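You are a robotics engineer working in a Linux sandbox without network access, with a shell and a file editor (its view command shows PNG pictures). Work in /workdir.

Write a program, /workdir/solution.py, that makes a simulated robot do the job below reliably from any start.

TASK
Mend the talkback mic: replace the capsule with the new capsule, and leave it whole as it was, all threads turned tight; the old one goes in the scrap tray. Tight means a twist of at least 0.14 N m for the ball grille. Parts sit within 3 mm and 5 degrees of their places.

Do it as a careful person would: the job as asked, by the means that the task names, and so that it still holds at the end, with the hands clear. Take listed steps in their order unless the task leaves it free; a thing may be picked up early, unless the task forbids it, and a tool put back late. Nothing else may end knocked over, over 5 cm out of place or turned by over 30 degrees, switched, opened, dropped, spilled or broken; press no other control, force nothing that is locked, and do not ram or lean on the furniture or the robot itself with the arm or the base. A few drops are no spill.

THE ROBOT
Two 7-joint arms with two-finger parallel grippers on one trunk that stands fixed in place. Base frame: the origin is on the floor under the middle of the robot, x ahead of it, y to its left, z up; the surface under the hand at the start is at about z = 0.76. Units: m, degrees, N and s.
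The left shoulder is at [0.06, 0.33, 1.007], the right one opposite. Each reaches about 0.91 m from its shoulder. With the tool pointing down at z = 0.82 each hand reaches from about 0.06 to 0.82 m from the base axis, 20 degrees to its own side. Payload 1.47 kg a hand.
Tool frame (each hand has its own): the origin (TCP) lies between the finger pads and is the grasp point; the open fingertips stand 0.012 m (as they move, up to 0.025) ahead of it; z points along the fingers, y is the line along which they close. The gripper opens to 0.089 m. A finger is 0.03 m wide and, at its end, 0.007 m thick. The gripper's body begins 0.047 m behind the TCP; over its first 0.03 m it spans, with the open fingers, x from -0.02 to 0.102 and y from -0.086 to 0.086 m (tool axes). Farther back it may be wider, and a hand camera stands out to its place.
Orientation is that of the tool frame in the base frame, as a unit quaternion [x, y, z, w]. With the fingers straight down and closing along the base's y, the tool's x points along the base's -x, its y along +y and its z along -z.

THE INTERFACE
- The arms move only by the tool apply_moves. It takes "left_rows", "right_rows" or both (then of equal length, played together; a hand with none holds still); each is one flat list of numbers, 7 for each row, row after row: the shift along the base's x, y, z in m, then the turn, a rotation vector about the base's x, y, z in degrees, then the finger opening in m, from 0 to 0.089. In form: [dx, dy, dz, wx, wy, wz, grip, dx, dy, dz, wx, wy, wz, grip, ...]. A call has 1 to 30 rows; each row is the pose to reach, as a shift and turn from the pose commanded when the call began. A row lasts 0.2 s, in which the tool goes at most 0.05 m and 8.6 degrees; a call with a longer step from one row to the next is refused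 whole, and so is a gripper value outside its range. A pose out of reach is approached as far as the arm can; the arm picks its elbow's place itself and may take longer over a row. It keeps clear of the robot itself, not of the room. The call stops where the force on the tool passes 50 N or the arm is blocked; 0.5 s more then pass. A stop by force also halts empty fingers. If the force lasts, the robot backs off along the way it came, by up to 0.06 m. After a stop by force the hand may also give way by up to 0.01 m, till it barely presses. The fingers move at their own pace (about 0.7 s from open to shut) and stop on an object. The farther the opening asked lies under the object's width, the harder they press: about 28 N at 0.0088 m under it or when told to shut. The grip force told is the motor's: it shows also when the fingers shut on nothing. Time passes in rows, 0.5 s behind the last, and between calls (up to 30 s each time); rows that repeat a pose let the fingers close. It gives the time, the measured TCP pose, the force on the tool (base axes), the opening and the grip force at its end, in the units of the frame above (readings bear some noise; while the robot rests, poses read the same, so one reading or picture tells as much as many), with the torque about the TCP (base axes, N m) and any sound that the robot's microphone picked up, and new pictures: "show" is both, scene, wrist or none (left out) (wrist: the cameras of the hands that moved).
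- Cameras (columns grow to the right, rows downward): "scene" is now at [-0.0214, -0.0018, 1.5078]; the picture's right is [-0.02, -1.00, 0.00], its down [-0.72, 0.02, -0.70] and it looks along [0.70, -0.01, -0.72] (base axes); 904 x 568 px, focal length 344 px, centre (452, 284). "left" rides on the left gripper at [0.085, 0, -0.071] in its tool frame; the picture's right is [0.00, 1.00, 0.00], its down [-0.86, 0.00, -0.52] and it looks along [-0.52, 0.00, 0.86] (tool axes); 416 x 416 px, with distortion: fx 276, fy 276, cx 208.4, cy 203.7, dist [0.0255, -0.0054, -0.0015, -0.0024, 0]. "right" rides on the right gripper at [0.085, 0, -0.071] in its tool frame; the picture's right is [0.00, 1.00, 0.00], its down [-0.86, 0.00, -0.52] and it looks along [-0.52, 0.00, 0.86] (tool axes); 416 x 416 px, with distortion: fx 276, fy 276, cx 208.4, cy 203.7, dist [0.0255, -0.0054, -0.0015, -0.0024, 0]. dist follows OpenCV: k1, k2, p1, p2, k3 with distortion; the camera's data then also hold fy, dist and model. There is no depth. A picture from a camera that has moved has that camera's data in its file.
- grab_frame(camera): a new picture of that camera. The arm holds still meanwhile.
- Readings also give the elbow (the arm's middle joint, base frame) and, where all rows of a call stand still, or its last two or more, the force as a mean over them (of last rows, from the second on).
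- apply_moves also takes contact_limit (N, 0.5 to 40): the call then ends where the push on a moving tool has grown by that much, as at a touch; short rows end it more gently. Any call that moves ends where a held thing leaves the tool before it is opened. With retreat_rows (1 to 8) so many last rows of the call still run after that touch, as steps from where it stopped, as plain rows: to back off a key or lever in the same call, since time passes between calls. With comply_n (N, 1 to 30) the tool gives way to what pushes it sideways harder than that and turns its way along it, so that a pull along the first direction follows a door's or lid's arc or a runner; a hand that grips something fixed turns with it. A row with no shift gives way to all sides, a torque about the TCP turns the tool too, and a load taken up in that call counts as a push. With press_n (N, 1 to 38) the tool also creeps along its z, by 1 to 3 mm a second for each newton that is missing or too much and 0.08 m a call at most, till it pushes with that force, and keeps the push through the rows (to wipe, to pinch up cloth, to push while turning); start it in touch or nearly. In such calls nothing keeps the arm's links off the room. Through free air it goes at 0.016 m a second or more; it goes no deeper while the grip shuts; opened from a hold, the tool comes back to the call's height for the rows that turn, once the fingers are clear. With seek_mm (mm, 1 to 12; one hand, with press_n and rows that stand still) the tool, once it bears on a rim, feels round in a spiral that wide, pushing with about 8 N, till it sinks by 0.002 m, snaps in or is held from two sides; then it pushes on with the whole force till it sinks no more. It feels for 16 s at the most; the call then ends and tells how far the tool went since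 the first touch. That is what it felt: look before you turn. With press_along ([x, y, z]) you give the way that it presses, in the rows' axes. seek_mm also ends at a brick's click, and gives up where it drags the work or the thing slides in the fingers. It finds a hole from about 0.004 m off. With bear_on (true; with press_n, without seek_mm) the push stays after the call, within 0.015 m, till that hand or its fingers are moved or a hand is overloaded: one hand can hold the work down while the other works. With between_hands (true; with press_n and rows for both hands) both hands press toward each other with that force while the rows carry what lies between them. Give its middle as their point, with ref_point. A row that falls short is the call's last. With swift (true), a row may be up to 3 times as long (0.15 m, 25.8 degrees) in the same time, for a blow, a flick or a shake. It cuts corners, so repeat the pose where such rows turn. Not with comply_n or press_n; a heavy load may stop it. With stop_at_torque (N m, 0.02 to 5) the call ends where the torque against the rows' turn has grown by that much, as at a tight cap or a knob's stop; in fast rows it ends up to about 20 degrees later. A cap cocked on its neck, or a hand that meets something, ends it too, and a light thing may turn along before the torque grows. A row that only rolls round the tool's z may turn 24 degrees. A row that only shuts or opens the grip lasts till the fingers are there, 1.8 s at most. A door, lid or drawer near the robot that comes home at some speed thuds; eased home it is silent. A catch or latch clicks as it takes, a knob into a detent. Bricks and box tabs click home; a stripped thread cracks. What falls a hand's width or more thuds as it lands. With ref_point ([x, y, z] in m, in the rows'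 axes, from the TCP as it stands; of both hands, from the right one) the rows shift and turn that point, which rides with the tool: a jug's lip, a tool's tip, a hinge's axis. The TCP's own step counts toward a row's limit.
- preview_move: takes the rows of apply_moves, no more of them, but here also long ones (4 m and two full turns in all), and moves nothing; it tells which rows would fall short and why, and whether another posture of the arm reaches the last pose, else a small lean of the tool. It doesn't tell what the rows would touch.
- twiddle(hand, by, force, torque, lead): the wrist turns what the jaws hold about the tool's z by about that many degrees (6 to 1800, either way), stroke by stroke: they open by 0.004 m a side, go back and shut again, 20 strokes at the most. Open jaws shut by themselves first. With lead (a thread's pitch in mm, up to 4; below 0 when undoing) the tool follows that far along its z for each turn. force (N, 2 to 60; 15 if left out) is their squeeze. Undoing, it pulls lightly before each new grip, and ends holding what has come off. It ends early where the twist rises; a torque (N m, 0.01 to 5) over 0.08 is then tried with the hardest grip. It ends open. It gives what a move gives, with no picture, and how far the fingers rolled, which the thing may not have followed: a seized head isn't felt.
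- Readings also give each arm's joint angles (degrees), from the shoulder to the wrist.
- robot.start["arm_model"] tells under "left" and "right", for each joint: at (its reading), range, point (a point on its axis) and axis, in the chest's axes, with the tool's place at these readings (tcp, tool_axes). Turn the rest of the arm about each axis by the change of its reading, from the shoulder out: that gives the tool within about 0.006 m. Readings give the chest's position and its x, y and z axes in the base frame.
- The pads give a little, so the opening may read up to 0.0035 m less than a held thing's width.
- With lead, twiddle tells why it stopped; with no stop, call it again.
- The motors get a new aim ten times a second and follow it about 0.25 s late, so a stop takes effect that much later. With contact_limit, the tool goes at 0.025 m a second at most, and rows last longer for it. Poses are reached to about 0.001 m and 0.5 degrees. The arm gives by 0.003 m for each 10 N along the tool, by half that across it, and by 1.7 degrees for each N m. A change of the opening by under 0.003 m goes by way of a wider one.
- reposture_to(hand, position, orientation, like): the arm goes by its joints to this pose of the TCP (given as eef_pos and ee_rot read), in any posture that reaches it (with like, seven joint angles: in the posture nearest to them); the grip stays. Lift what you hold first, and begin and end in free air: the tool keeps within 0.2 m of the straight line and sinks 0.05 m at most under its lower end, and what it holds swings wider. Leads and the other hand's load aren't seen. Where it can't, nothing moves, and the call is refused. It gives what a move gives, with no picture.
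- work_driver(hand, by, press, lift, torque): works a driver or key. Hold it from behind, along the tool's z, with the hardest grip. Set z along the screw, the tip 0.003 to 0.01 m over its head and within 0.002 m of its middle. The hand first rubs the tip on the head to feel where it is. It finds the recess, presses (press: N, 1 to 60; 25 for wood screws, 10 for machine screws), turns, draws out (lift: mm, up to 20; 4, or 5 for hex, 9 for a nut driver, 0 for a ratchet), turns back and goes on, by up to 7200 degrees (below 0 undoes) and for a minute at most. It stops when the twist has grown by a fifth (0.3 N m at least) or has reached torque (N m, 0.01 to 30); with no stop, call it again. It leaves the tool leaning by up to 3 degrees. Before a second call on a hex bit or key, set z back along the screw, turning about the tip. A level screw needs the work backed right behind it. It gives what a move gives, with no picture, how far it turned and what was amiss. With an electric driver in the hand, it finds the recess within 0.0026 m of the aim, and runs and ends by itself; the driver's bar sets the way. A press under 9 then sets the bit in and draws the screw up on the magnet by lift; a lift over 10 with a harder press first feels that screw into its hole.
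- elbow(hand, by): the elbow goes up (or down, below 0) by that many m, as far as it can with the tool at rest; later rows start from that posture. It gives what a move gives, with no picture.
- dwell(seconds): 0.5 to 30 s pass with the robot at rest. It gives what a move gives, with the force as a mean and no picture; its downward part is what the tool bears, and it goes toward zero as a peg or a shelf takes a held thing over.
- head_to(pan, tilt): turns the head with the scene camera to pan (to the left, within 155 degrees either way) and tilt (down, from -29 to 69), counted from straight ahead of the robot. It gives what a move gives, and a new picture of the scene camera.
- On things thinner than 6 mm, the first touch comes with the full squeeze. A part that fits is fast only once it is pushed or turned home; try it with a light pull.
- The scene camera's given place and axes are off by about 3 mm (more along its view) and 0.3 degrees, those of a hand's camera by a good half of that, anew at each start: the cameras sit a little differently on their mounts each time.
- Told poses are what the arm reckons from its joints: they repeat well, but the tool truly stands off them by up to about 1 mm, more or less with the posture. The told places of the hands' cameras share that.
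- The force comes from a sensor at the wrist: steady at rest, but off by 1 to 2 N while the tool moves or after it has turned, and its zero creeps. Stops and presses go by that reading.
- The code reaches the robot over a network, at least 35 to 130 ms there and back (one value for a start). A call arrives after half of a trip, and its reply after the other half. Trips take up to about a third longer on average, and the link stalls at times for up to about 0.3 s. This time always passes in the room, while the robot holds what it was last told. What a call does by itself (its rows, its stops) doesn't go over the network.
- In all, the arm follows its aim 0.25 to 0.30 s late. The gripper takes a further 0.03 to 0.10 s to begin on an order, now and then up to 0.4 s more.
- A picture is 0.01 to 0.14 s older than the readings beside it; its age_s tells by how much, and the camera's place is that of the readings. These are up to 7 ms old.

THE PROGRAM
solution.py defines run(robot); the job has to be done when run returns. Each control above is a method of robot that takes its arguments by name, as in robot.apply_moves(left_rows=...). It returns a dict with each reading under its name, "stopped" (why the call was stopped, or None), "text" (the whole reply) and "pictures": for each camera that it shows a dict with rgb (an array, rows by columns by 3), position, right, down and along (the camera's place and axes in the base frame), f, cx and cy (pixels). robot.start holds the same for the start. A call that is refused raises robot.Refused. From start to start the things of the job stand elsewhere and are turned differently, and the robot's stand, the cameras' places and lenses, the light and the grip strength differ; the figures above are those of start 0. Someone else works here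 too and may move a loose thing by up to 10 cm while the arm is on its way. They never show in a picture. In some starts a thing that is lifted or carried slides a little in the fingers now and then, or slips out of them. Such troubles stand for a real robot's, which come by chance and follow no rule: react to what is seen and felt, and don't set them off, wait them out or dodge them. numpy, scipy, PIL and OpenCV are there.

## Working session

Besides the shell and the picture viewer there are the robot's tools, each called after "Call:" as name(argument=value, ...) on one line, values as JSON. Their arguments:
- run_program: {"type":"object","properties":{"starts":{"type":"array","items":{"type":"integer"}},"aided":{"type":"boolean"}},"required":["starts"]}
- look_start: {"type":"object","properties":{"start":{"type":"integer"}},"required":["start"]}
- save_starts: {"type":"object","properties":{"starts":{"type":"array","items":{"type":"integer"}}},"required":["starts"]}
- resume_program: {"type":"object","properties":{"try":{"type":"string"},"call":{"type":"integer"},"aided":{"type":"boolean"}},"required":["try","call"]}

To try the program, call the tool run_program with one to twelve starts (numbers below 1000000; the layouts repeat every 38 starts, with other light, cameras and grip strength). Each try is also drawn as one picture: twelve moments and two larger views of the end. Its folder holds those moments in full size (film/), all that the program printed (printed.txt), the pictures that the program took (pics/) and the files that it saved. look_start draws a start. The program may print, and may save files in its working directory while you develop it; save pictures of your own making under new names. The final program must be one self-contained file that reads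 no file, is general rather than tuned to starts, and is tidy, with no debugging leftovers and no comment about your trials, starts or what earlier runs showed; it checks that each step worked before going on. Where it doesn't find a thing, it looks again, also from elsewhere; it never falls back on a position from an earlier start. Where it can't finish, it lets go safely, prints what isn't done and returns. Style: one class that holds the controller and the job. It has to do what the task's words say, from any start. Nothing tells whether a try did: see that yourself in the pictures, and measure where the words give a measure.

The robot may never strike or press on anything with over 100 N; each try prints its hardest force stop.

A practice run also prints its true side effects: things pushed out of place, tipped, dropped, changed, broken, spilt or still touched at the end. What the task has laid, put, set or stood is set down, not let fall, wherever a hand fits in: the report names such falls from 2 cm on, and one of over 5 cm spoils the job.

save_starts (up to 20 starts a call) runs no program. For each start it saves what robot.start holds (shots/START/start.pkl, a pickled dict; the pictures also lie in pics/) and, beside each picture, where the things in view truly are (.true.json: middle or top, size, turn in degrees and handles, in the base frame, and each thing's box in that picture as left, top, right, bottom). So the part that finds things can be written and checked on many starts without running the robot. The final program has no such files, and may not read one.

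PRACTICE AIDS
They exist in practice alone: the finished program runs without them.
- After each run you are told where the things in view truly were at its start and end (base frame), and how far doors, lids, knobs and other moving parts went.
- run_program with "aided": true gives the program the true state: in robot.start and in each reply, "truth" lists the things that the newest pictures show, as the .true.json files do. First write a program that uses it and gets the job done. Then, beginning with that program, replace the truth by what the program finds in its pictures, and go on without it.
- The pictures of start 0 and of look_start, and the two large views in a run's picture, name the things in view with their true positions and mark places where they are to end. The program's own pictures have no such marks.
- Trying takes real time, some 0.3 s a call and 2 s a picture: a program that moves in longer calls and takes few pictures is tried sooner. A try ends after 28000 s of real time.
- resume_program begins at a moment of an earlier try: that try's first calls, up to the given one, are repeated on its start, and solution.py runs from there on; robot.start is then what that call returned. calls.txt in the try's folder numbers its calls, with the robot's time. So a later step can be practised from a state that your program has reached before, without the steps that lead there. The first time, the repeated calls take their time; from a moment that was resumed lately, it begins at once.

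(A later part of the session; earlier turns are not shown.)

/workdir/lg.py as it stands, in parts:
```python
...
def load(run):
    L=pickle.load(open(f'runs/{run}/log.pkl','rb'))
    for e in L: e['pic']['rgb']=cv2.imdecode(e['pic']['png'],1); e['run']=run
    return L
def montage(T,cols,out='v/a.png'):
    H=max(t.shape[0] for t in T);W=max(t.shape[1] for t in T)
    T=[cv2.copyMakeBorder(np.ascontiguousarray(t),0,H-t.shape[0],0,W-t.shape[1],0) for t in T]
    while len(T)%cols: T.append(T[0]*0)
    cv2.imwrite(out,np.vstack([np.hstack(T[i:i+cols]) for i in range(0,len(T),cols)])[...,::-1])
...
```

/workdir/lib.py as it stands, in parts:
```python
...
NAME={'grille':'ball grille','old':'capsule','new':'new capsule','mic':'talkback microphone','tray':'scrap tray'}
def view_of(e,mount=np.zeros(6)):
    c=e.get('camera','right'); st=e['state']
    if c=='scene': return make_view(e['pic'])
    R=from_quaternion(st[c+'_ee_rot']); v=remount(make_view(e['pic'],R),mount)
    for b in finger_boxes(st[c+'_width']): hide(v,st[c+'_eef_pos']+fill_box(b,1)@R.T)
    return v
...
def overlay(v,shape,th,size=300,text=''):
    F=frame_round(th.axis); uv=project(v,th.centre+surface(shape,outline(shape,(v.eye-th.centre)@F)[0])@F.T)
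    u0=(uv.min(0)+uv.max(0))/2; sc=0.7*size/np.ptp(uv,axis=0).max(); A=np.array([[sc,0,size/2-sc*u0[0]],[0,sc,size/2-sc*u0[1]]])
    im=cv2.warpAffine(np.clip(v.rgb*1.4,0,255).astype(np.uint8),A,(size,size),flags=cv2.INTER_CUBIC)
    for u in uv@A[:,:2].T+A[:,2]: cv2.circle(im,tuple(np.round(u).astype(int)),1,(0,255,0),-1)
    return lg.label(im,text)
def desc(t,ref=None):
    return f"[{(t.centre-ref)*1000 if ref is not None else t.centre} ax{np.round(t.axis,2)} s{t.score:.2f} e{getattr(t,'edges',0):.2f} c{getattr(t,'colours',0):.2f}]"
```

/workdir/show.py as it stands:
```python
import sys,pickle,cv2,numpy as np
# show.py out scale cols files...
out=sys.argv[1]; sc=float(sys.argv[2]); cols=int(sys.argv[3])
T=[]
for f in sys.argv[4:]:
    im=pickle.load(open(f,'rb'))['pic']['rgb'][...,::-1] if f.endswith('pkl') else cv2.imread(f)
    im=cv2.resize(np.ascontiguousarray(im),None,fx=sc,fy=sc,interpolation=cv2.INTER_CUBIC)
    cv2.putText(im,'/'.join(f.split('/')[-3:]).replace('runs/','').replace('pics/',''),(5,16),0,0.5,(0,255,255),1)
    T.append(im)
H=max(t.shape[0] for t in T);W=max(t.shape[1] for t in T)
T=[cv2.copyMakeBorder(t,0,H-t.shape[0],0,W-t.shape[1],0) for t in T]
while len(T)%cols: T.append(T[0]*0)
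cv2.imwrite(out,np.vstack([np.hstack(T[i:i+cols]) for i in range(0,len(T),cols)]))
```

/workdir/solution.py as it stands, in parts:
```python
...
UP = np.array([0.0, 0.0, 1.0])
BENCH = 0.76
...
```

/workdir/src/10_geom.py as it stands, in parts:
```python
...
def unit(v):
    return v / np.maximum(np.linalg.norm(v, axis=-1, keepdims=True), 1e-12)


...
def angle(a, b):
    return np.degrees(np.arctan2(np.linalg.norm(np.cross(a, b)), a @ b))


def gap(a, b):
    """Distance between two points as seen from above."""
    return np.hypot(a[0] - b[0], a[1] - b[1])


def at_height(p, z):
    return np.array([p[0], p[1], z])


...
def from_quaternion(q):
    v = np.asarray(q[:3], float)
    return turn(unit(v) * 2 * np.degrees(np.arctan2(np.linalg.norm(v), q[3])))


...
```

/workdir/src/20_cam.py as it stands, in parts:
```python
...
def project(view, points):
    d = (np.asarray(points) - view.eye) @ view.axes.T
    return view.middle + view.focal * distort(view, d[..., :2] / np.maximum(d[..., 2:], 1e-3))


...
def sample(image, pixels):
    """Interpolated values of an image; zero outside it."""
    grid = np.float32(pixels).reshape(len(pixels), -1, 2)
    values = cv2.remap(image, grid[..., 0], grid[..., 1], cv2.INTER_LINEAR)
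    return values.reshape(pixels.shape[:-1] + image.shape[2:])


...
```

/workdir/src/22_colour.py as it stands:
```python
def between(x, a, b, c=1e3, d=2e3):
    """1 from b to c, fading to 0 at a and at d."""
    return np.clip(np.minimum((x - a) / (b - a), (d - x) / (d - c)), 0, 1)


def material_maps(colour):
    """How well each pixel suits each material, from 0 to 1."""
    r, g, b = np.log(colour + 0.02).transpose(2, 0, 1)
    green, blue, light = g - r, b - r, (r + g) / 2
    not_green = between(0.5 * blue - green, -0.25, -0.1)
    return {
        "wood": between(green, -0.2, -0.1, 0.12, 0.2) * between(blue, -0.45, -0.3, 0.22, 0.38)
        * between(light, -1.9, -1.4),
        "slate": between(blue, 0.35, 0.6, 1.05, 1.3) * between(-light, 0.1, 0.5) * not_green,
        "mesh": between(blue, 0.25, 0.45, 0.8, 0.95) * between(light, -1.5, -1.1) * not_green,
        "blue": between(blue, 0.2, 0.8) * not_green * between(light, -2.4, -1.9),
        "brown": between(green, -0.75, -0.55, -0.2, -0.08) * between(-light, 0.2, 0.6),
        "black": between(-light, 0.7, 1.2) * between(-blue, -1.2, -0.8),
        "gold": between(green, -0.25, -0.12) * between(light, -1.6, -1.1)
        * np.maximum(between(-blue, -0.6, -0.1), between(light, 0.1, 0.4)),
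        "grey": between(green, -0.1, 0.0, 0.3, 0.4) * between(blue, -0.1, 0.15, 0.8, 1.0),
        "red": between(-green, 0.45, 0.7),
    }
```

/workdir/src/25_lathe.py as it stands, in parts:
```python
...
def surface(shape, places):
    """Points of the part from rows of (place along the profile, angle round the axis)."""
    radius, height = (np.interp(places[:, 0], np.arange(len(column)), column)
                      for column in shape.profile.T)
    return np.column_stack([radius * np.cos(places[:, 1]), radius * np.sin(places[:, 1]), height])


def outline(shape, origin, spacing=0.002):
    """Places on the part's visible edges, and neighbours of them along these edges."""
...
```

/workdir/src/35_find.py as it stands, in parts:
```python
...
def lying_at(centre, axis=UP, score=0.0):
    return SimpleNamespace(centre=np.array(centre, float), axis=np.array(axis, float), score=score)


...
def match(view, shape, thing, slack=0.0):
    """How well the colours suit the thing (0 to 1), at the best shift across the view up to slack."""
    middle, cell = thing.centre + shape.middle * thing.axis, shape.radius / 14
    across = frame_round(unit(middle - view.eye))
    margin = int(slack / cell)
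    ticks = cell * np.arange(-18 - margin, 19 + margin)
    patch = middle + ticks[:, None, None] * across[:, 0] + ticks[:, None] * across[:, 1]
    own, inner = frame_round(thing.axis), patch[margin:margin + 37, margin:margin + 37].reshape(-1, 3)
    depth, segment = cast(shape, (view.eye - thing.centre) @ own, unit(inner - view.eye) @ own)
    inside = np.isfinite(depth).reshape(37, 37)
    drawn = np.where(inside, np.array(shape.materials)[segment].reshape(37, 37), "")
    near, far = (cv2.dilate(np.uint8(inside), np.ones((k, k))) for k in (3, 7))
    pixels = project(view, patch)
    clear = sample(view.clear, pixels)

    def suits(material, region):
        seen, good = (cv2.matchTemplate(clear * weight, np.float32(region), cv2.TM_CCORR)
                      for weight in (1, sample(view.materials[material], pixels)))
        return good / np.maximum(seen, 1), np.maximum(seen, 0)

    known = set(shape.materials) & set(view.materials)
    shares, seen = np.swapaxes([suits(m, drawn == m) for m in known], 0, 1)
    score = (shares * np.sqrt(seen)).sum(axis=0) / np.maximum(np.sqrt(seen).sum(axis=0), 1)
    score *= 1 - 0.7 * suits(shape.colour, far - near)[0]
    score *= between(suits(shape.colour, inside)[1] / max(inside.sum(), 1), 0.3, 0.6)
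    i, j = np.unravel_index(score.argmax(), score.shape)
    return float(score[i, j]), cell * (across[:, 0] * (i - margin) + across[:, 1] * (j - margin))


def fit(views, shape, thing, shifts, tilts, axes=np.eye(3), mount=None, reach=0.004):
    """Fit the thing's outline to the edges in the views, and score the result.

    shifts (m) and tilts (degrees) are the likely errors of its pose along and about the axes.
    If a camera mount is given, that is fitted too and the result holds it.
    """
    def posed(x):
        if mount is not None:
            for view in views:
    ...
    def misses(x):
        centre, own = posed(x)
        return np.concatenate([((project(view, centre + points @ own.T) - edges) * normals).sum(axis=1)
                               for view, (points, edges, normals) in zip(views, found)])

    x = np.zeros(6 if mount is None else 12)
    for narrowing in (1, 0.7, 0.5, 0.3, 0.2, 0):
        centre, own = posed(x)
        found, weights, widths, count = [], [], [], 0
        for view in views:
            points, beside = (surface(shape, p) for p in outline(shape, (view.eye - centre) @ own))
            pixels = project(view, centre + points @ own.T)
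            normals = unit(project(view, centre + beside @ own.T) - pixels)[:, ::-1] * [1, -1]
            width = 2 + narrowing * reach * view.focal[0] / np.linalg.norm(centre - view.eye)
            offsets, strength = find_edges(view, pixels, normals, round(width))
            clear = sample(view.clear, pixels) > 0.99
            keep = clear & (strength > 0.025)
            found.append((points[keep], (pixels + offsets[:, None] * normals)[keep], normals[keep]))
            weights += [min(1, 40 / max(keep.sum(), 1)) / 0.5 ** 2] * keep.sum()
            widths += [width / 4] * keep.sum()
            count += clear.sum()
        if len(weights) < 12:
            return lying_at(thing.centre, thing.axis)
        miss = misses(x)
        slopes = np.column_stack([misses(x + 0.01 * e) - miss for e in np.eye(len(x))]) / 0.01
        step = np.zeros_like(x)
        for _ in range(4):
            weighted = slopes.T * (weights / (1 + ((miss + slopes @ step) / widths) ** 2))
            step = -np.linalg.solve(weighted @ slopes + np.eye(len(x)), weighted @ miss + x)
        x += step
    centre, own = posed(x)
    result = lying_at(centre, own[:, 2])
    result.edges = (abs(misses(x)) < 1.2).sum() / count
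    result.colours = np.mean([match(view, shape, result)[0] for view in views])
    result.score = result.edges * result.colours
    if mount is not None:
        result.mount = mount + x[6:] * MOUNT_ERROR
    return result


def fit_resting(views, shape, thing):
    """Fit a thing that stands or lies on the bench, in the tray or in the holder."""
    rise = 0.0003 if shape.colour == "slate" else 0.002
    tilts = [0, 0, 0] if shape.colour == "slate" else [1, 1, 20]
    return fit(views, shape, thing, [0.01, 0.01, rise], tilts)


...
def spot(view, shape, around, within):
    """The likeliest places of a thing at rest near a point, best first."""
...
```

View /workdir/v/a.png

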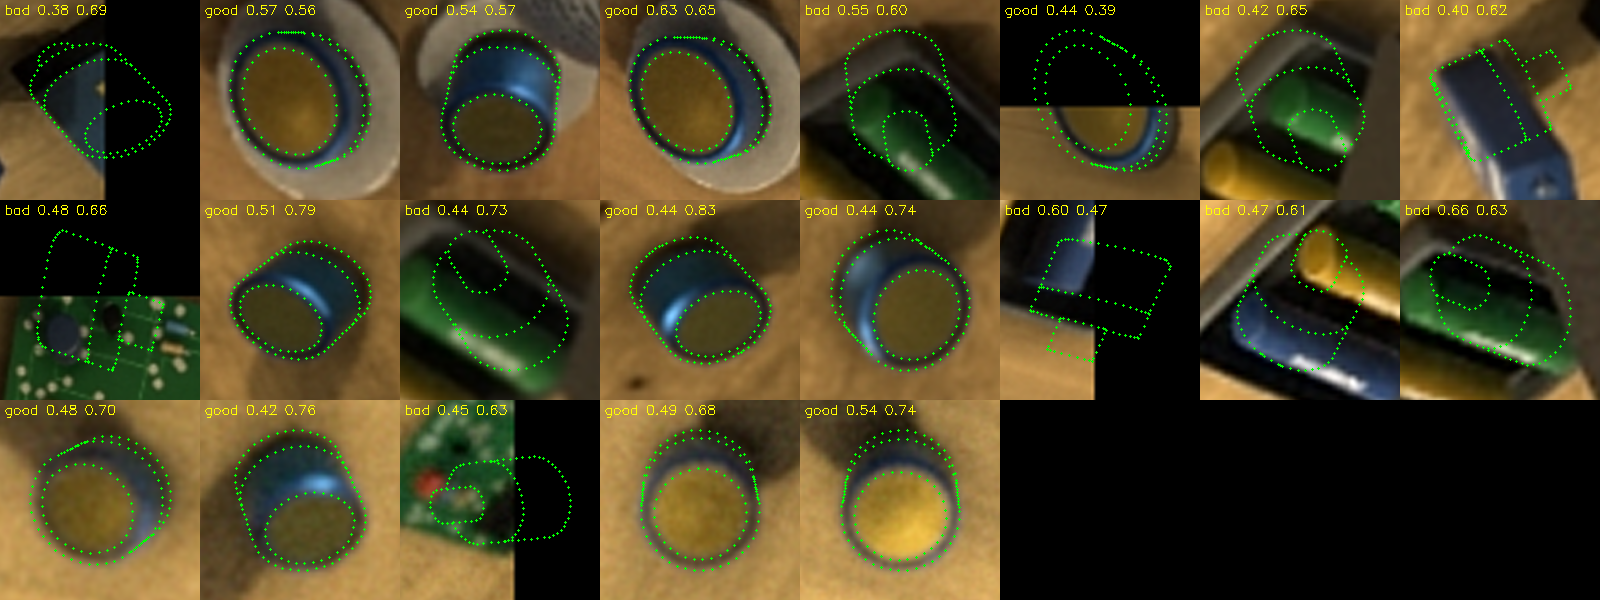

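```bash
cd /workdir && python - <<'EOF'
s=open('src/35_find.py').read()
s=s.replace('''    shares, seen = np.swapaxes([suits(m, drawn == m) for m in known], 0, 1)
    score = (shares * np.sqrt(seen)).sum(axis=0) / np.maximum(np.sqrt(seen).sum(axis=0), 1)
    score *= 1 - 0.7 * suits(shape.colour, far - near)[0]
''','''    shares, seen = np.swapaxes([suits(m, drawn == m) for m in known], 0, 1)
    weights = np.sqrt(seen) / np.maximum(np.sqrt(seen).sum(axis=0), 1e-3)
    score = np.exp((weights * np.log(np.maximum(0.1 + 0.9 * shares, 0.1))).sum(axis=0))
    score *= 0.4 + 0.6 * suits("ground", far - near)[0]
''').replace('''    known = set(shape.materials) & set(view.materials)''','''    known = sorted(set(shape.materials) & set(view.materials))''')
s=s.replace('''        found, weights, widths, count = [], [], [], 0
        for view in views:
            points, beside = (surface(shape, p) for p in outline(shape, (view.eye - centre) @ own))
            pixels = project(view, centre + points @ own.T)
            normals = unit(project(view, centre + beside @ own.T) - pixels)[:, ::-1] * [1, -1]
''','''        found, weights, widths = [], [], []
        for view in views:
            points, pixels, normals = drawn_edges(view, shape, centre, own)
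''').replace('''            clear = sample(view.clear, pixels) > 0.99
            keep = clear & (strength > 0.025)
''','''            keep = (sample(view.clear, pixels) > 0.99) & (strength > 0.025)
''').replace('''            count += clear.sum()
''','').replace('''    result.edges = (abs(misses(x)) < 1.2).sum() / count
''','''    result.edges = np.mean([edge_support(view, shape, centre, own) for view in views])
''')
s=s.replace('''def fit(views''','''def drawn_edges(view, shape, centre, own):
    """Points of the thing's outline in its own axes, their pixels, and the normals there."""
    points, beside = (surface(shape, places) for places in outline(shape, (view.eye - centre) @ own))
    pixels = project(view, centre + points @ own.T)
    return points, pixels, unit(project(view, centre + beside @ own.T) - pixels)[:, ::-1] * [1, -1]


def edge_support(view, shape, centre, own):
    """The share of the outline on which the picture has an edge that runs the same way."""
    _, pixels, normals = drawn_edges(view, shape, centre, own)
    along = normals[:, ::-1] * [1, -1]

    def change(step):
        return np.max([np.linalg.norm(sample(view.contrast, pixels + k * normals + step)
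                                      - sample(view.contrast, pixels + k * normals - step), axis=1)
                       for k in (-0.5, 0.5)], axis=0)

    across, clear = change(normals), sample(view.clear, pixels)
    support = between(across, 0.02, 0.05) * between(across / (change(along) + 1e-3), 1.2, 2.5)
    return (support * clear).sum() / max(clear.sum(), 1)


def fit(views''')
open('src/35_find.py','w').write(s)
s=open('src/22_colour.py').read()
s=s.replace('''    not_green = between(0.5 * blue - green, -0.25, -0.1)
    return {''','''    maps = {''').replace(''' * between(-light, 0.1, 0.5) * not_green''',''' * between(-light, 0.1, 0.5)''').replace(''' * between(light, -1.5, -1.1) * not_green''',''' * between(light, -1.5, -1.1)''')
s=s.replace('''between(blue, 0.2, 0.8) * not_green * between(light, -2.4, -1.9)''','''between(blue - green, 0.1, 0.5) * between(blue - 1.6 * green, -0.05, 0.2)
        * between(light, -2.3, -1.8)''')
s=s.replace('''        "red": between(-green, 0.45, 0.7),
    }
''','''        "red": between(-green, 0.45, 0.7),
    }
    maps["ground"] = np.max([maps["wood"], maps["red"], 0.7 * maps["grey"] * between(light, -0.9, -0.5)], axis=0)
    return maps
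''')
open('src/22_colour.py','w').write(s)
EOF
python t2.py
```

```text
0 head [[-2.1  2.  -0. ] ax[0. 0. 1.] s0.54 e0.67 c0.81] next ['0.18', '0.17'] tray 0.93
   calib [[ 0.8 -0.5 -0. ] ax[0. 0. 1.] s0.88 e0.93 c0.95] [ 1.1 -0.9 -0.7 -0.2  0.6  0.2] 0.4
 | 0.77 / 0.27 | 0.85 / 0.28 | [] / 0.20 | 0.80 / 0.28 | 0.81 / 0.26 | 0.84 / 0.21 | [] / 0.17
1 head [[ 5.5 -1.1 -0. ] ax[0. 0. 1.] s0.63 e0.75 c0.84] next ['0.19', '0.15'] tray 0.93
   calib [[-0.5 -0.7 -0. ] ax[0. 0. 1.] s0.86 e0.92 c0.94] [-0.5 -0.   0.7  0.   1.5  0. ] 0.3
 | 0.55 / 0.23 | 0.59 / 0.28 | 0.69 / 0.22 | 0.69 / 0.22 | 0.60 / 0.31 | 0.61 / 0.26 | 0.58 / 0.19
9 head [[-0.2  3.8 -0. ] ax[0. 0. 1.] s0.62 e0.73 c0.84] next ['0.14', '0.09'] tray 0.91
11 head [[ 4.7  2.6 -0. ] ax[0. 0. 1.] s0.55 e0.69 c0.79] next ['0.14', '0.04'] tray 0.91
   calib [[-0.2 -0.5  0. ] ax[0. 0. 1.] s0.89 e0.94 c0.95] [ 0.7  0.5  2.1  1.8  0.4 -0.1] 0.3
 | 0.37 / 0.16 | 0.76 / 0.25 | [] / 0.14 | 0.90 / 0.26 | 0.86 / 0.33 | 0.83 / 0.11 | 0.82 / 0.24
15 head [[ 4.4 -2.3 -0. ] ax[0. 0. 1.] s0.64 e0.77 c0.84] next ['0.18', '0.14'] tray 0.91
21 head [[ 7.4  3.3 -0. ] ax[0. 0. 1.] s0.59 e0.72 c0.82] next ['0.17', '0.16'] tray 0.91
27 head [[ 7.3  0.  -0. ] ax[0. 0. 1.] s0.59 e0.69 c0.85] next ['0.15', '0.12'] tray 0.90
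   calib [[ 1.2 -0.2  0. ] ax[0. 0. 1.] s0.87 e0.92 c0.94] [ 0.4  0.   1.7  2.1  0.6 -0.1] 0.3
 | [] / 0.32 | 0.80 / 0.20 | [] / 0.16 | 0.79 / 0.21 | 0.70 / 0.22 | 0.91 / 0.30 | [] / 0.17
35 head [[ 5.7 -6.7 -0. ] ax[0. 0. 1.] s0.56 e0.72 c0.78] next ['0.15', '0.13'] tray 0.91
36 head [[-7.1  1.3 -0. ] ax[0. 0. 1.] s0.61 e0.72 c0.86] next ['0.17', '0.15'] tray 0.93
   calib [[ 0.6 -0.1 -0.1] ax[0. 0. 1.] s0.88 e0.93 c0.95] [ 1.  -0.3 -2.5 -1.1 -0.4  0.1] 0.3
 | 0.79 / 0.35 | 0.78 / 0.22 | 0.82 / 0.23 | [] / 0.27 | 0.78 / 0.22 | 0.77 / 0.18 | 0.77 / 0.17
37 head [[ 0.2 -1.8 -0. ] ax[0. 0. 1.] s0.57 e0.72 c0.80] next ['0.15', '0.12'] tray 0.91
   calib [[-0.6  1.6 -0. ] ax[0. 0. 1.] s0.86 e0.91 c0.94] [-1.3 -1.2  1.6 -2.1  0.   0.1] 0.3
 | 0.68 / 0.25 | 0.71 / 0.30 | 0.78 / 0.24 | [] / 0.30 | 0.68 / 0.29 | 0.73 / 0.18 | [] / 0.18
```

View /workdir/v/a.png

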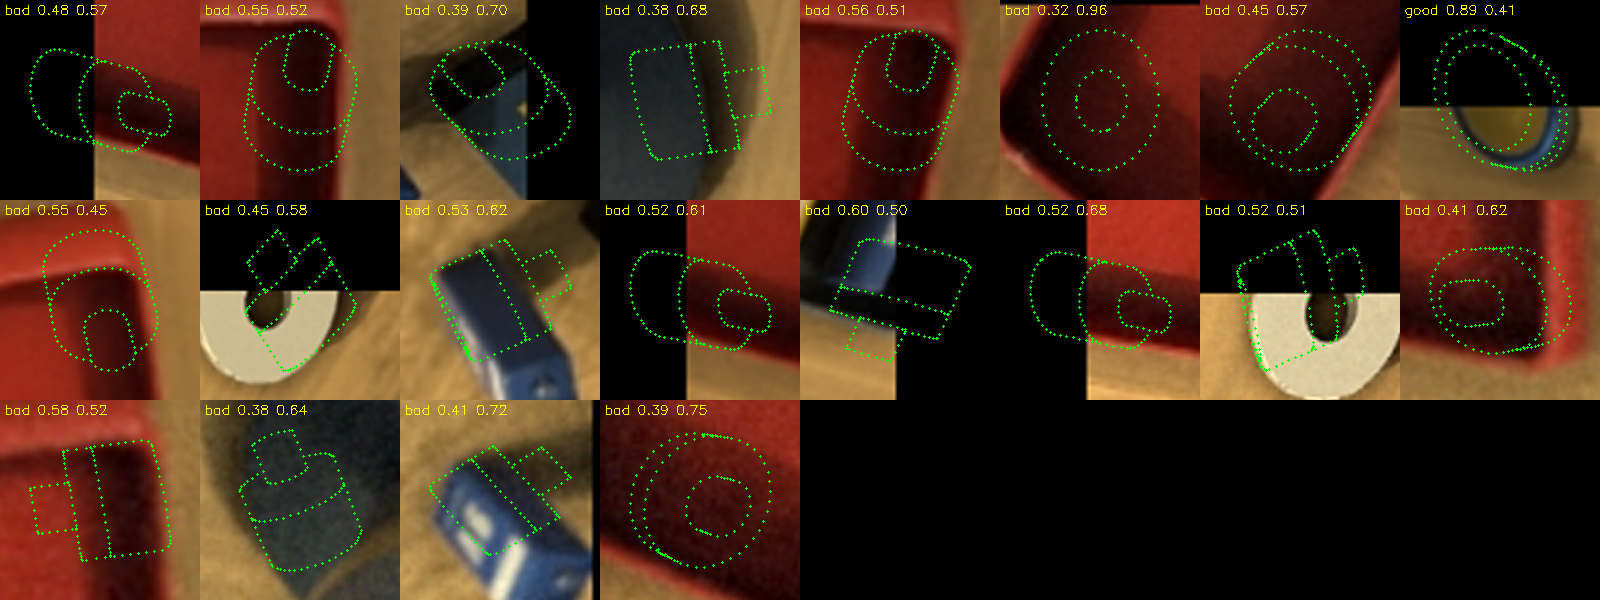

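```bash
cd /workdir && python - <<'EOF'
s=open('src/22_colour.py').read()
s=s.replace('''        * between(light, -2.3, -1.8)''','''        * between(blue, 0.1, 0.4) * between(light, -2.3, -1.8)''')
open('src/22_colour.py','w').write(s)
EOF
cat > t3.py <<'EOF'
from lib import *
np.set_printoptions(precision=1,suppress=True,linewidth=170)
M8=np.array([0,1.15e-3,6.3e-3,0.07,-0.15,0.41]); T=[]
def ld(f):
    d=pickle.load(open(f'runs/{f}.pkl','rb')); return d,view_of(d,M8 if 'start8' in f else np.zeros(6))
def tr(d,k):
    for t in d['truth'] or []:
        if t['name']==NAME[k] and 'centre' in t: return t
for f,k in [('008_start8/c','grille'),('008_start8/d','grille'),('008_start8/e','grille'),('015_start8/a','grille'),('015_start8/b','grille'),('015_start8/e','grille'),('015_start8/f','grille'),('009_start8/e','new'),('009_start8/f','new'),('009_start8/g','new'),('010_start7/e','new'),('010_start7/f','new'),('010_start7/g','new'),('010_start7/h','new'),('008_start8/e','new'),('004_start8/f','new'),('009_start8/c','old'),('009_start8/b','old')]:
    d,v=ld(f); t=tr(d,k)
    if not t: print(f,'no truth'); continue
    c=np.array(t['centre']); S=spot(v,PARTS[k],c,0.3); good=[s for s in S if gap(s.centre,c)<0.02]; bad=[s for s in S if gap(s.centre,c)>=0.02]
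    print(f,k,t['yaw'],t['tilt'],[desc(g,c) for g in good[:1]],[('%.2f'%g.score,round(angle(g.axis,good[0].axis))) for g in good[1:3]],'bad',['%.2f'%b.score for b in bad[:2]])
    if S: T.append(overlay(v,PARTS[k],S[0],220,f[:3]+f[-2:]))
for f in ['004_start8/b','007_start8/a','008_start8/e','008_start8/f','009_start8/d','011_start8/a']:
    d,v=ld(f); c=at_height(tr(d,'mic')['centre'],BENCH)
    print(f,{k:'%.2f'%fit_resting([v],s,lying_at(c)).score for k,s in MIC_WITH.items()},{k:'%.2f'%fit([v],PARTS[k],lying_at(c+SEAT[k]*UP),[.001,.001,.003],[1,1,0]).score for k in PARTS})
for f,k,dz in [('008_start8/b','grille',.006),('009_start8/a','old',.02),('008_start8/h','old',.02),('012_start8/b','grille',.006),('015_start8/c','grille',.008)]:
    d,v=ld(f); st=d['state']; R=from_quaternion(st['right_ee_rot']); p=np.array(st['right_eef_pos']); t=tr(d,k)
    for mask in (1,0):
        if not mask: v.clear[:]=1
        r=fit([v],PARTS[k],lying_at(p+R[:,2]*dz,UP if f[:3]=='015' else -R[:,2]),[.003,.001,.005],[1,6,0],R)
        print(f,k,t and t['tilt'],desc(r,t['centre'] if t else p),'in tool',(r.centre-p)@R*1000,np.degrees(r.axis@R)[:2])
    T.append(overlay(v,PARTS[k],r,220,f[:3]+f[-2:]))
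lg.montage(T,8)
EOF
python t3.py
```

```text
008_start8/c grille -82.0 0 ['[[ 1.8 -0.1 -0.1] ax[-0. -0.  1.] s0.71 e0.89 c0.80]'] [('0.24', 175)] bad []
008_start8/d grille -82.0 0 ['[[ 1.7 -0.3 -0.6] ax[0. 0. 1.] s0.83 e0.90 c0.92]'] [] bad ['0.09']
008_start8/e grille -82.0 0 ['[[ 3.9 -0.3  0.7] ax[0. 0. 1.] s0.66 e0.77 c0.86]'] [] bad ['0.38', '0.33']
015_start8/a grille -82.0 0 ['[[-0.6  1.1 -2.4] ax[0. 0. 1.] s0.94 e1.00 c0.94]'] [('0.24', 177)] bad []
015_start8/b grille -82.0 0 ['[[-0.9  1.6 -0.5] ax[-0.  0.  1.] s0.84 e0.91 c0.92]'] [] bad []
015_start8/e grille 128.0 180 ['[[1.6 0.7 0.6] ax[ 0. -0. -1.] s0.74 e0.92 c0.80]'] [('0.74', 0), ('0.25', 178)] bad ['0.33', '0.27']
015_start8/f grille 128.0 180 ['[[2.1 0.2 0.1] ax[ 0.  0. -1.] s0.81 e0.93 c0.87]'] [('0.80', 0), ('0.36', 180)] bad ['0.16', '0.04']
009_start8/e new 95.0 90 ['[[-1.6 -0.4 -5.5] ax[ 1.   0.1 -0. ] s0.51 e1.00 c0.51]'] [('0.33', 177), ('0.28', 166)] bad ['0.00', '0.00']
009_start8/f new 95.0 90 ['[[-6.8 -1.  -4.3] ax[1.  0.1 0. ] s0.37 e1.00 c0.37]'] [('0.34', 178), ('0.32', 171)] bad []
009_start8/g new 95.0 90 [] [] bad []
010_start7/e new 12.0 90 ['[[-1.8 -2.  -2.6] ax[ 0.2 -1.   0. ] s0.61 e0.82 c0.74]'] [('0.61', 0), ('0.17', 43)] bad ['0.15', '0.13']
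010_start7/f new -45.0 82 ['[[-1.7  2.2 -2.2] ax[ 0.2 -1.   0. ] s0.49 e0.71 c0.70]'] [('0.23', 35), ('0.21', 58)] bad ['0.15', '0.07']
010_start7/g new -143.0 89 ['[[-3.6  1.1 -4.8] ax[ 0.5 -0.9  0. ] s0.46 e0.82 c0.56]'] [('0.45', 0), ('0.13', 46)] bad ['0.16', '0.12']
010_start7/h new -152.0 88 [] [] bad ['0.19', '0.15']
008_start8/e new 138.0 0 ['[[ 1.2 -0.  -0.5] ax[0. 0. 1.] s0.76 e0.88 c0.86]'] [('0.42', 91), ('0.17', 90)] bad ['0.11', '0.11']
004_start8/f new 138.0 0 ['[[ 1.6  0.5 -0.2] ax[-0.  0.  1.] s0.73 e0.88 c0.82]'] [] bad ['0.21', '0.19']
009_start8/c old -70.0 0 ['[[ 4.9 15.8 -3.4] ax[-0.9  0.3  0. ] s0.21 e0.34 c0.63]'] [('0.13', 46)] bad ['0.23', '0.23']
009_start8/b old -70.0 0 [] [] bad ['0.16', '0.15']
004_start8/b {'grille': '0.90', 'old': '0.30', 'new': '0.36', None: '0.43'} {'grille': '0.80', 'old': '0.06', 'new': '0.09'}
007_start8/a {'grille': '0.89', 'old': '0.32', 'new': '0.35', None: '0.54'} {'grille': '0.75', 'old': '0.04', 'new': '0.05'}
008_start8/e {'grille': '0.27', 'old': '0.83', 'new': '0.52', None: '0.70'} {'grille': '0.03', 'old': '0.74', 'new': '0.27'}
008_start8/f {'grille': '0.27', 'old': '0.82', 'new': '0.47', None: '0.71'} {'grille': '0.07', 'old': '0.67', 'new': '0.24'}
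009_start8/d {'grille': '0.21', 'old': '0.45', 'new': '0.43', None: '0.96'} {'grille': '0.00', 'old': '0.20', 'new': '0.20'}
011_start8/a {'grille': '0.32', 'old': '0.86', 'new': '0.51', None: '0.71'} {'grille': '0.04', 'old': '0.70', 'new': '0.25'}
008_start8/b grille 1 [[-1.  -0.5  0.1] ax[0. 0. 1.] s0.53 e0.82 c0.65] in tool [ 0.9 -0.   4.1] [-0.6 -0.3]
008_start8/b grille 1 [[-0.9 -0.3 -0. ] ax[0. 0. 1.] s0.41 e0.74 c0.55] in tool [0.7 0.1 4.2] [-0.6 -0.2]
009_start8/a old 0 [[4.4 5.5 9.8] ax[-0.1 -0.1  1. ] s0.16 e0.35 c0.46] in tool [ 7.6 -2.2 16.3] [-7.2  0.1]
009_start8/a old 0 [[1.3 0.4 7.1] ax[-0.1  0.   1. ] s0.16 e0.45 c0.35] in tool [ 2.2  0.5 19. ] [-1.1 -3.7]
008_start8/h old 0 [[ 1.1 -0.1 -0.5] ax[0. 0. 1.] s0.53 e0.93 c0.56] in tool [ 1.8  0.6 20.4] [ 0.3 -0.3]
008_start8/h old 0 [[ 0.7 -0.2 -0.9] ax[0. 0. 1.] s0.39 e0.84 c0.47] in tool [ 1.4  0.6 20.7] [ 0.7 -0.4]
012_start8/b grille 0 [[0.3 1.1 0.5] ax[-0.  0.  1.] s0.61 e0.85 c0.72] in tool [1.6 0.2 5. ] [0.1 0.3]
012_start8/b grille 0 [[0.2 0.8 0.3] ax[-0. -0.  1.] s0.37 e0.70 c0.52] in tool [1.3 0.1 5.2] [-0.2  0.2]
015_start8/c grille 0 [[ 0.3  1.4 -1. ] ax[ 0. -0.  1.] s0.78 e0.94 c0.83] in tool [0.2 0.6 9.8] [49.  -0.2]
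015_start8/c grille 0 [[-0.3  2.6 -2.6] ax[-0.   0.1  1. ] s0.53 e0.86 c0.62] in tool [-0.5  0.5 11.7] [51.  -0.2]
```

View /workdir/v/a.png

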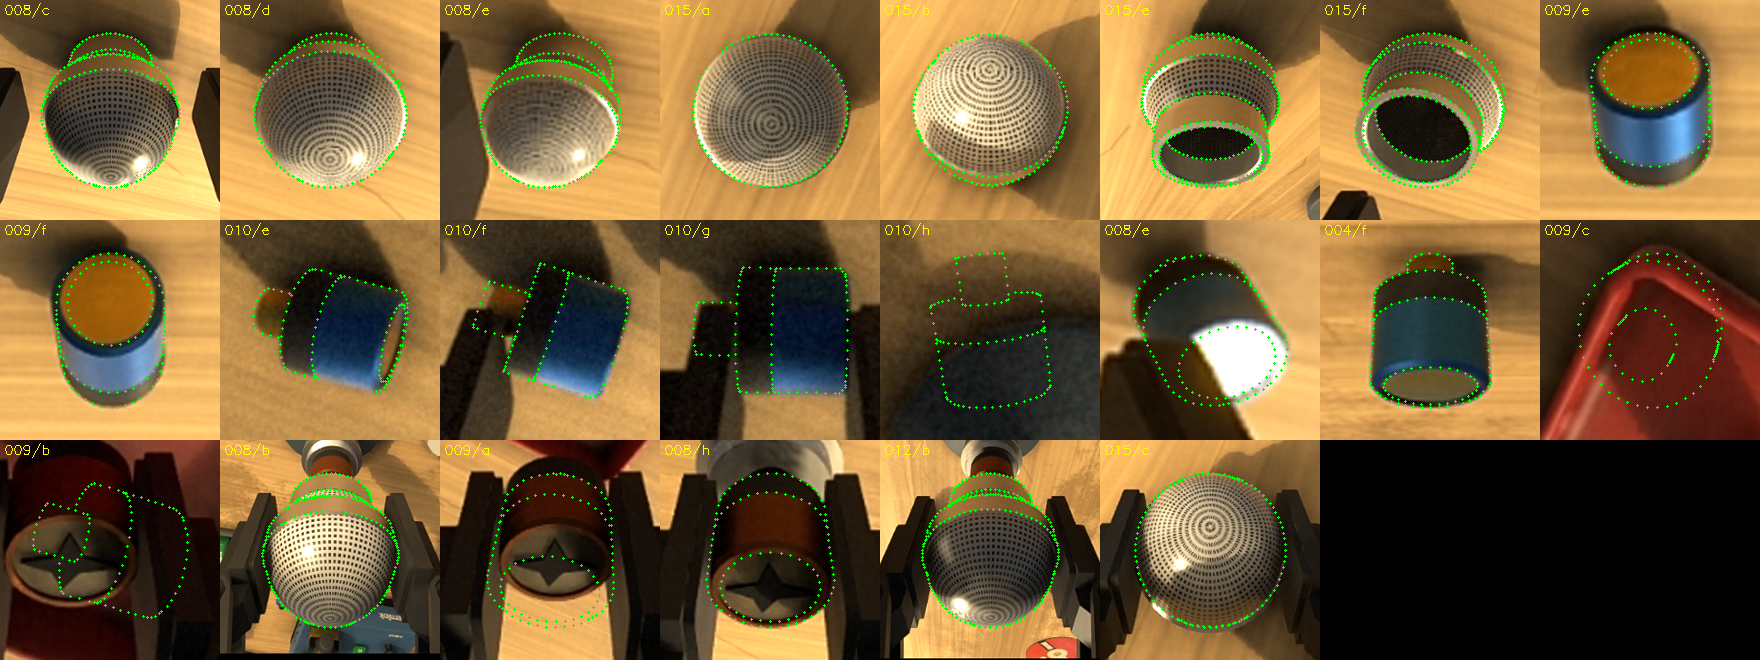

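```bash
cd /workdir && python - <<'EOF'
import pickle
for f in ['009_start8/e','009_start8/f','009_start8/g','010_start7/e','010_start7/f','010_start7/g','010_start7/h','010_start7/i','009_start8/c']:
    d=pickle.load(open(f'runs/{f}.pkl','rb'))
    print(f,[t for t in d['truth'] if 'capsule' in t['name'] and 'holder' not in t['name']],d['state']['right_eef_pos'],d['pic']['age_s'])
EOF
python show.py v/a.png 1.0 4 runs/009_start8/{b,c,f,g}.pkl runs/010_start7/{e,f,g,h}.pkl
```

```text
009_start8/e [{'name': 'new capsule', 'centre': [0.494, -0.329, 0.773], 'size': [0.026, 0.026, 0.031], 'yaw': 95.0, 'tilt': 90, 'foot_top_z': [0.755, 0.791]}] [0.5698, -0.3198, 0.8397] 0.101
009_start8/f [{'name': 'new capsule', 'centre': [0.494, -0.329, 0.773], 'size': [0.026, 0.026, 0.031], 'yaw': 95.0, 'tilt': 90, 'foot_top_z': [0.755, 0.791]}] [0.571, -0.32, 0.7957] 0.094
009_start8/g [{'name': 'new capsule', 'centre': [0.494, -0.329, 0.773], 'size': [0.026, 0.026, 0.031], 'yaw': 95.0, 'tilt': 90, 'foot_top_z': [0.755, 0.791]}] [0.5699, -0.3199, 0.7959] 0.071
010_start7/e [{'name': 'new capsule', 'centre': [0.537, 0.011, 0.773], 'size': [0.026, 0.026, 0.031], 'yaw': 12.0, 'tilt': 90, 'foot_top_z': [0.76, 0.786]}] [0.5502, -0.0584, 0.8397] 0.084
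010_start7/f [{'name': 'new capsule', 'centre': [0.534, 0.029, 0.774], 'size': [0.026, 0.026, 0.031], 'yaw': -45.0, 'tilt': 82, 'foot_top_z': [0.757, 0.79]}] [0.536, 0.0135, 0.8002] 0.102
010_start7/g [{'name': 'new capsule', 'centre': [0.538, 0.018, 0.773], 'size': [0.026, 0.026, 0.031], 'yaw': -143.0, 'tilt': 89, 'foot_top_z': [0.757, 0.789]}] [0.5374, 0.0132, 0.8034] 0.094
010_start7/h [{'name': 'new capsule', 'centre': [0.638, -0.127, 0.869], 'size': [0.026, 0.026, 0.031], 'yaw': -152.0, 'tilt': 88, 'foot_top_z': [0.854, 0.885]}] [0.636, -0.1314, 0.9] 0.104
010_start7/i [{'name': 'new capsule', 'centre': [0.642, -0.124, 0.869], 'size': [0.026, 0.026, 0.031], 'yaw': -154.0, 'tilt': 89, 'foot_top_z': [0.853, 0.884]}] [0.6396, -0.1287, 0.8989] 0.075
009_start8/c [{'name': 'capsule', 'centre': [0.627, 0.046, 0.779], 'size': [0.026, 0.026, 0.031], 'yaw': -70.0, 'tilt': 0, 'foot_top_z': [0.764, 0.795]}] [0.6253, 0.0458, 0.8653] 0.078
```

View /workdir/v/a.png

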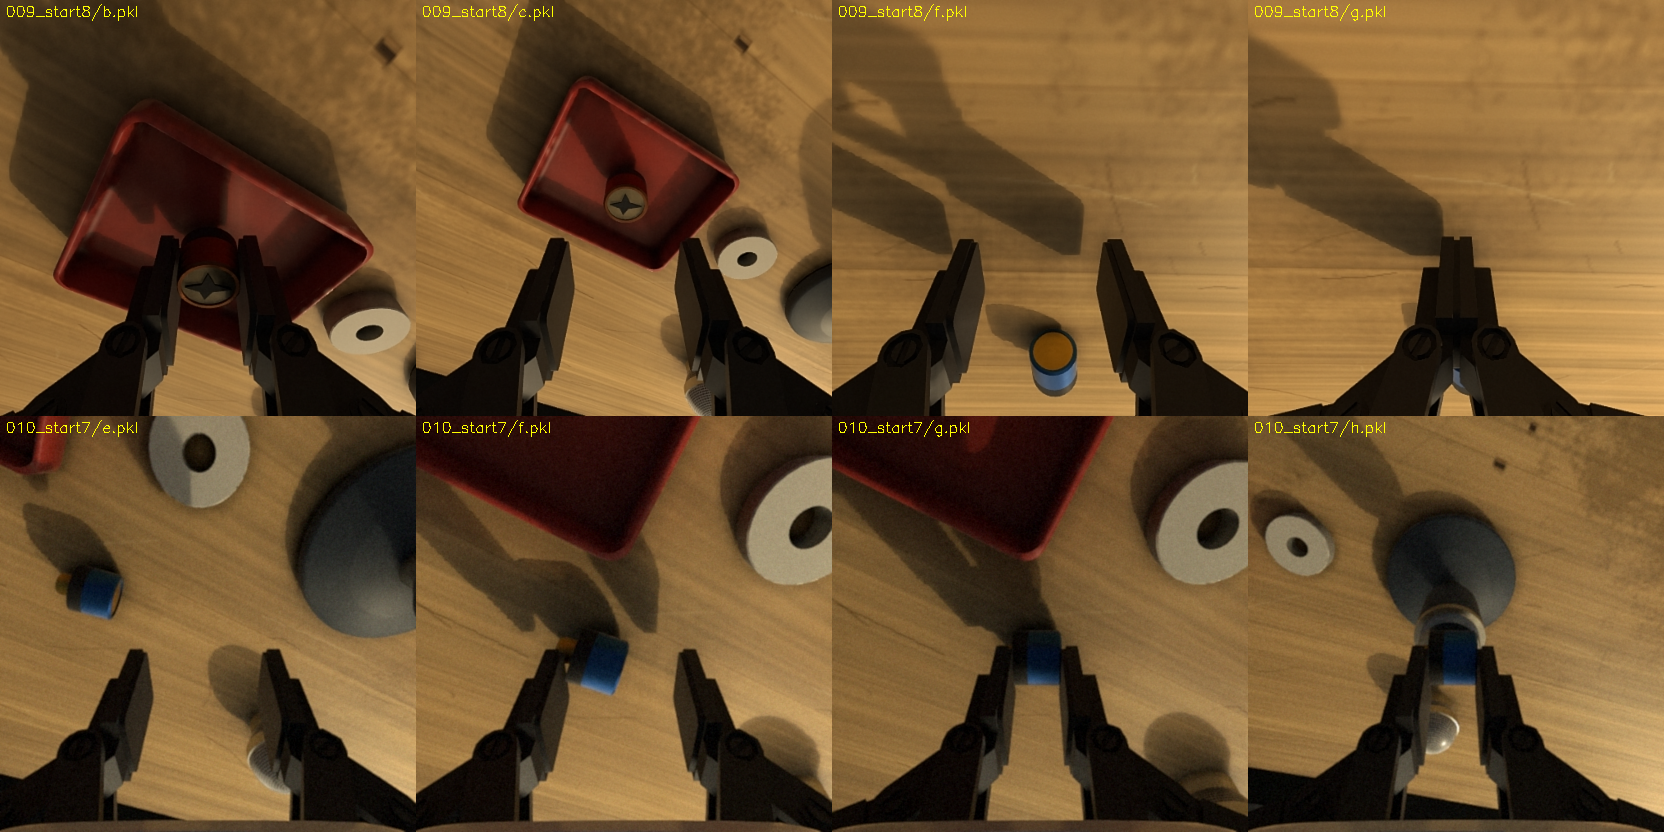

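```bash
cd /workdir && cat e10.py | head -60; cat runs/013_start8/printed.txt | grep -v '^    ' | cut -c1-420 | tail -12; cat runs/*/printed.txt | grep -o "\[['\"].*" | sed 's/[0-9.]\+/N/g' | sort | uniq -c | sort -rn | cut -c1-420 | head -20
```

```text
def run(robot):
    c=Ctl(robot); R='right'
    m=np.array(c.truth('ball grille')['centre']); az=azim(m)
    c.go('left',[0.35,0.3,1.1],tag='')
    c.go(R,[m[0]-0.05,m[1],1.0],orient(-180-80),tag='')
    c.go(R,[m[0],m[1],0.94],orient(az,0,30),tag='')
    c.go(R,[m[0],m[1],0.880],step=0.02,tag='')
    c.go(R,g=0.,hold=3)
    def step(a,n,tag,**kw):
        out=[]
        for i in range(n):
            c.go(R,R=Rot.from_euler('z',-a,degrees=True)*c.rot[R],hold=3,tag='',**kw)
            l=c.last
            out.append((round(l['right_joint angles'][6]),l['right_torque'][2],round(l['right_wrist_force'][2]),[x for x in l['text'].split('\n') if 'heard' in x] or ''))
        print(tag,' '.join('%s:%s(%s)%s'%o for o in out))
        print([(t['name'],t['centre'],t['yaw']) for t in robot.grab_frame(camera=R)['truth'] if t['name'] in ('ball grille','talkback microphone')])
    step(-3,14,'undo')
    step(3,22,'tighten')
    c.rel(R,[0,0,-0.004],tag='press')
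    step(3,12,'tighten pressed')
    c.rel(R,[0,0,-0.004],tag='press')
    step(3,12,'tighten pressed')
    c.rel(R,[0,0,-0.006],tag='press')
    step(3,12,'tighten pressed')
    step(-3,24,'undo')
go r t 220.2 p [0.5728, -0.1739, 0.869] F [-0.05, 0.08, 0.04] T [0.02, -0.02, 0.0] w 0.0 g 22.9 J [6, 19, 12, 110, -5, 52, -55] 
undo -58:0.0(0) -61:0.0(0) -64:0.0(0) -67:0.0(0) -70:0.0(0) -73:0.0(0) -76:0.0(0) -79:0.0(0) -81:0.0(0) -84:0.01(0) -87:0.0(0) -90:0.0(-1)
tighten -87:0.0(0) -84:0.0(0) -81:0.0(0) -78:0.0(0) -76:0.0(0) -73:0.0(0) -70:0.0(0) -67:0.0(0) -64:0.0(0) -61:0.0(0) -58:0.0(0) -56:0.01(0) -53:0.0(0) -50:0.0(0) -47:0.0(0) -44:0.0(0) -41:0.0(0) -38:0.0(0) -36:0.0(0) -33:0.0(0)
press r t 265.4 p [0.573, -0.1743, 0.8647] F [-0.5, -0.4, 0.4] T [0.07, -0.07, 0.01] w 0.0 g 23.1 J [9, 19, 9, 110, -3, 51, -33] 
tighten pressed -30:0.0(0) -27:0.0(0) -24:0.0(0) -21:0.0(1) -18:0.01(0) -15:0.0(0) -12:0.01(1) -9:0.0(0) -6:0.0(1) -3:0.01(0) 0:0.0(0) 2:0.01(0)
press r t 283.1 p [0.5722, -0.1736, 0.8607] F [0.1, 0.4, 0.6] T [-0.05, 0.02, 0.01] w 0.0 g 22.8 J [13, 19, 4, 110, -2, 50, 2] 
tighten pressed 5:0.01(0) 8:0.01(1) 11:0.01(0) 14:0.0(0) 17:0.0(0) 19:0.01(0) 22:0.01(0) 25:0.0(0) 28:0.0(0) 31:0.0(1) 34:0.01(0) 36:0.01(0)
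     11 ["stopped in row N (right hand): the force on the tool changed by as much as was asked; the commanded pose now lies on the row's line, as far along as the tool got"]
      5 ['heard: pop']
      4 ['talkback microphone']['centre']); az=bearing(mic-[N,-N,N])
      4 ["run"](Robot())
      2 ['the right tool went since the first touch: [-N, -N, -N]', 'heard: snap', 'stopped in row N (right hand): it sank and bears again, or is held from two sides; the commanded pose is now the measured one']
      2 ['fingers rolled: -N', 'strokes: N']
      2 ['fingers rolled: -N', 'strokes: N', 'stopped: it has come off its thread and is still held']
      1 ['the right tool went since the first touch: [-N, N, -N]', 'heard: snap', 'stopped in row N (right hand): it sank and bears again, or is held from two sides; the commanded pose is now the measured one']
      1 ['t: N'] ['t: N', 'right_eef_pos: [N, -N, N]', 'right_ee_rot: [N, N, N, N]', 'right_wrist_force: [-N, N, N]', 'right_torque: [-N, N, -N]', 'right_width: N', 'right_gripper_force: N', 'right_joint angles: [N, N, N, N, -N, N, -N]', 'right_elbow: [N, -N, N]', 'fingers rolled: -N', 'strokes: N', 'stopped: it has come off its thread and is still held']
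      1 ['t: N'] ['t: N', 'right_eef_pos: [N, -N, N]', 'right_ee_rot: [N, N, -N, N]', 'right_wrist_force: [N, N, N]', 'right_torque: [-N, N, -N]', 'right_width: N', 'right_gripper_force: N', 'right_joint angles: [N, N, N, N, -N, N, -N]', 'right_elbow: [N, -N, N]', 'fingers rolled: -N', 'strokes: N', 'stopped: it has come off its thread and is still held']
      1 ['t: N'] ['t: N', 'right_eef_pos: [N, -N, N]', 'right_ee_rot: [N, N, -N, N]', 'right_wrist_force: [-N, N, N]', 'right_mean force: [-N, N, N]', 'right_torque: [-N, N, N]', 'right_width: N', 'right_gripper_force: N', 'right_joint angles: [N, N, -N, N, N, N, -N]', 'right_elbow: [N, -N, N]', 'fingers rolled: -N', 'strokes: N']
      1 ['t: N'] ['t: N', 'right_eef_pos: [N, -N, N]', 'right_ee_rot: [N, N, -N, -N]', 'right_wrist_force: [N, N, N]', 'right_mean force: [N, N, N]', 'right_torque: [-N, N, -N]', 'right_width: N', 'right_gripper_force: N', 'right_joint angles: [N, N, -N, N, N, N, -N]', 'right_elbow: [N, -N, N]', 'fingers rolled: -N', 'strokes: N']
      1 ['heard: snap']
      1 ['fingers rolled: N', 'strokes: N']
      1 ['fingers rolled: N', 'strokes: N', 'stopped: the twist at the wrist rose to the torque asked for']
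```

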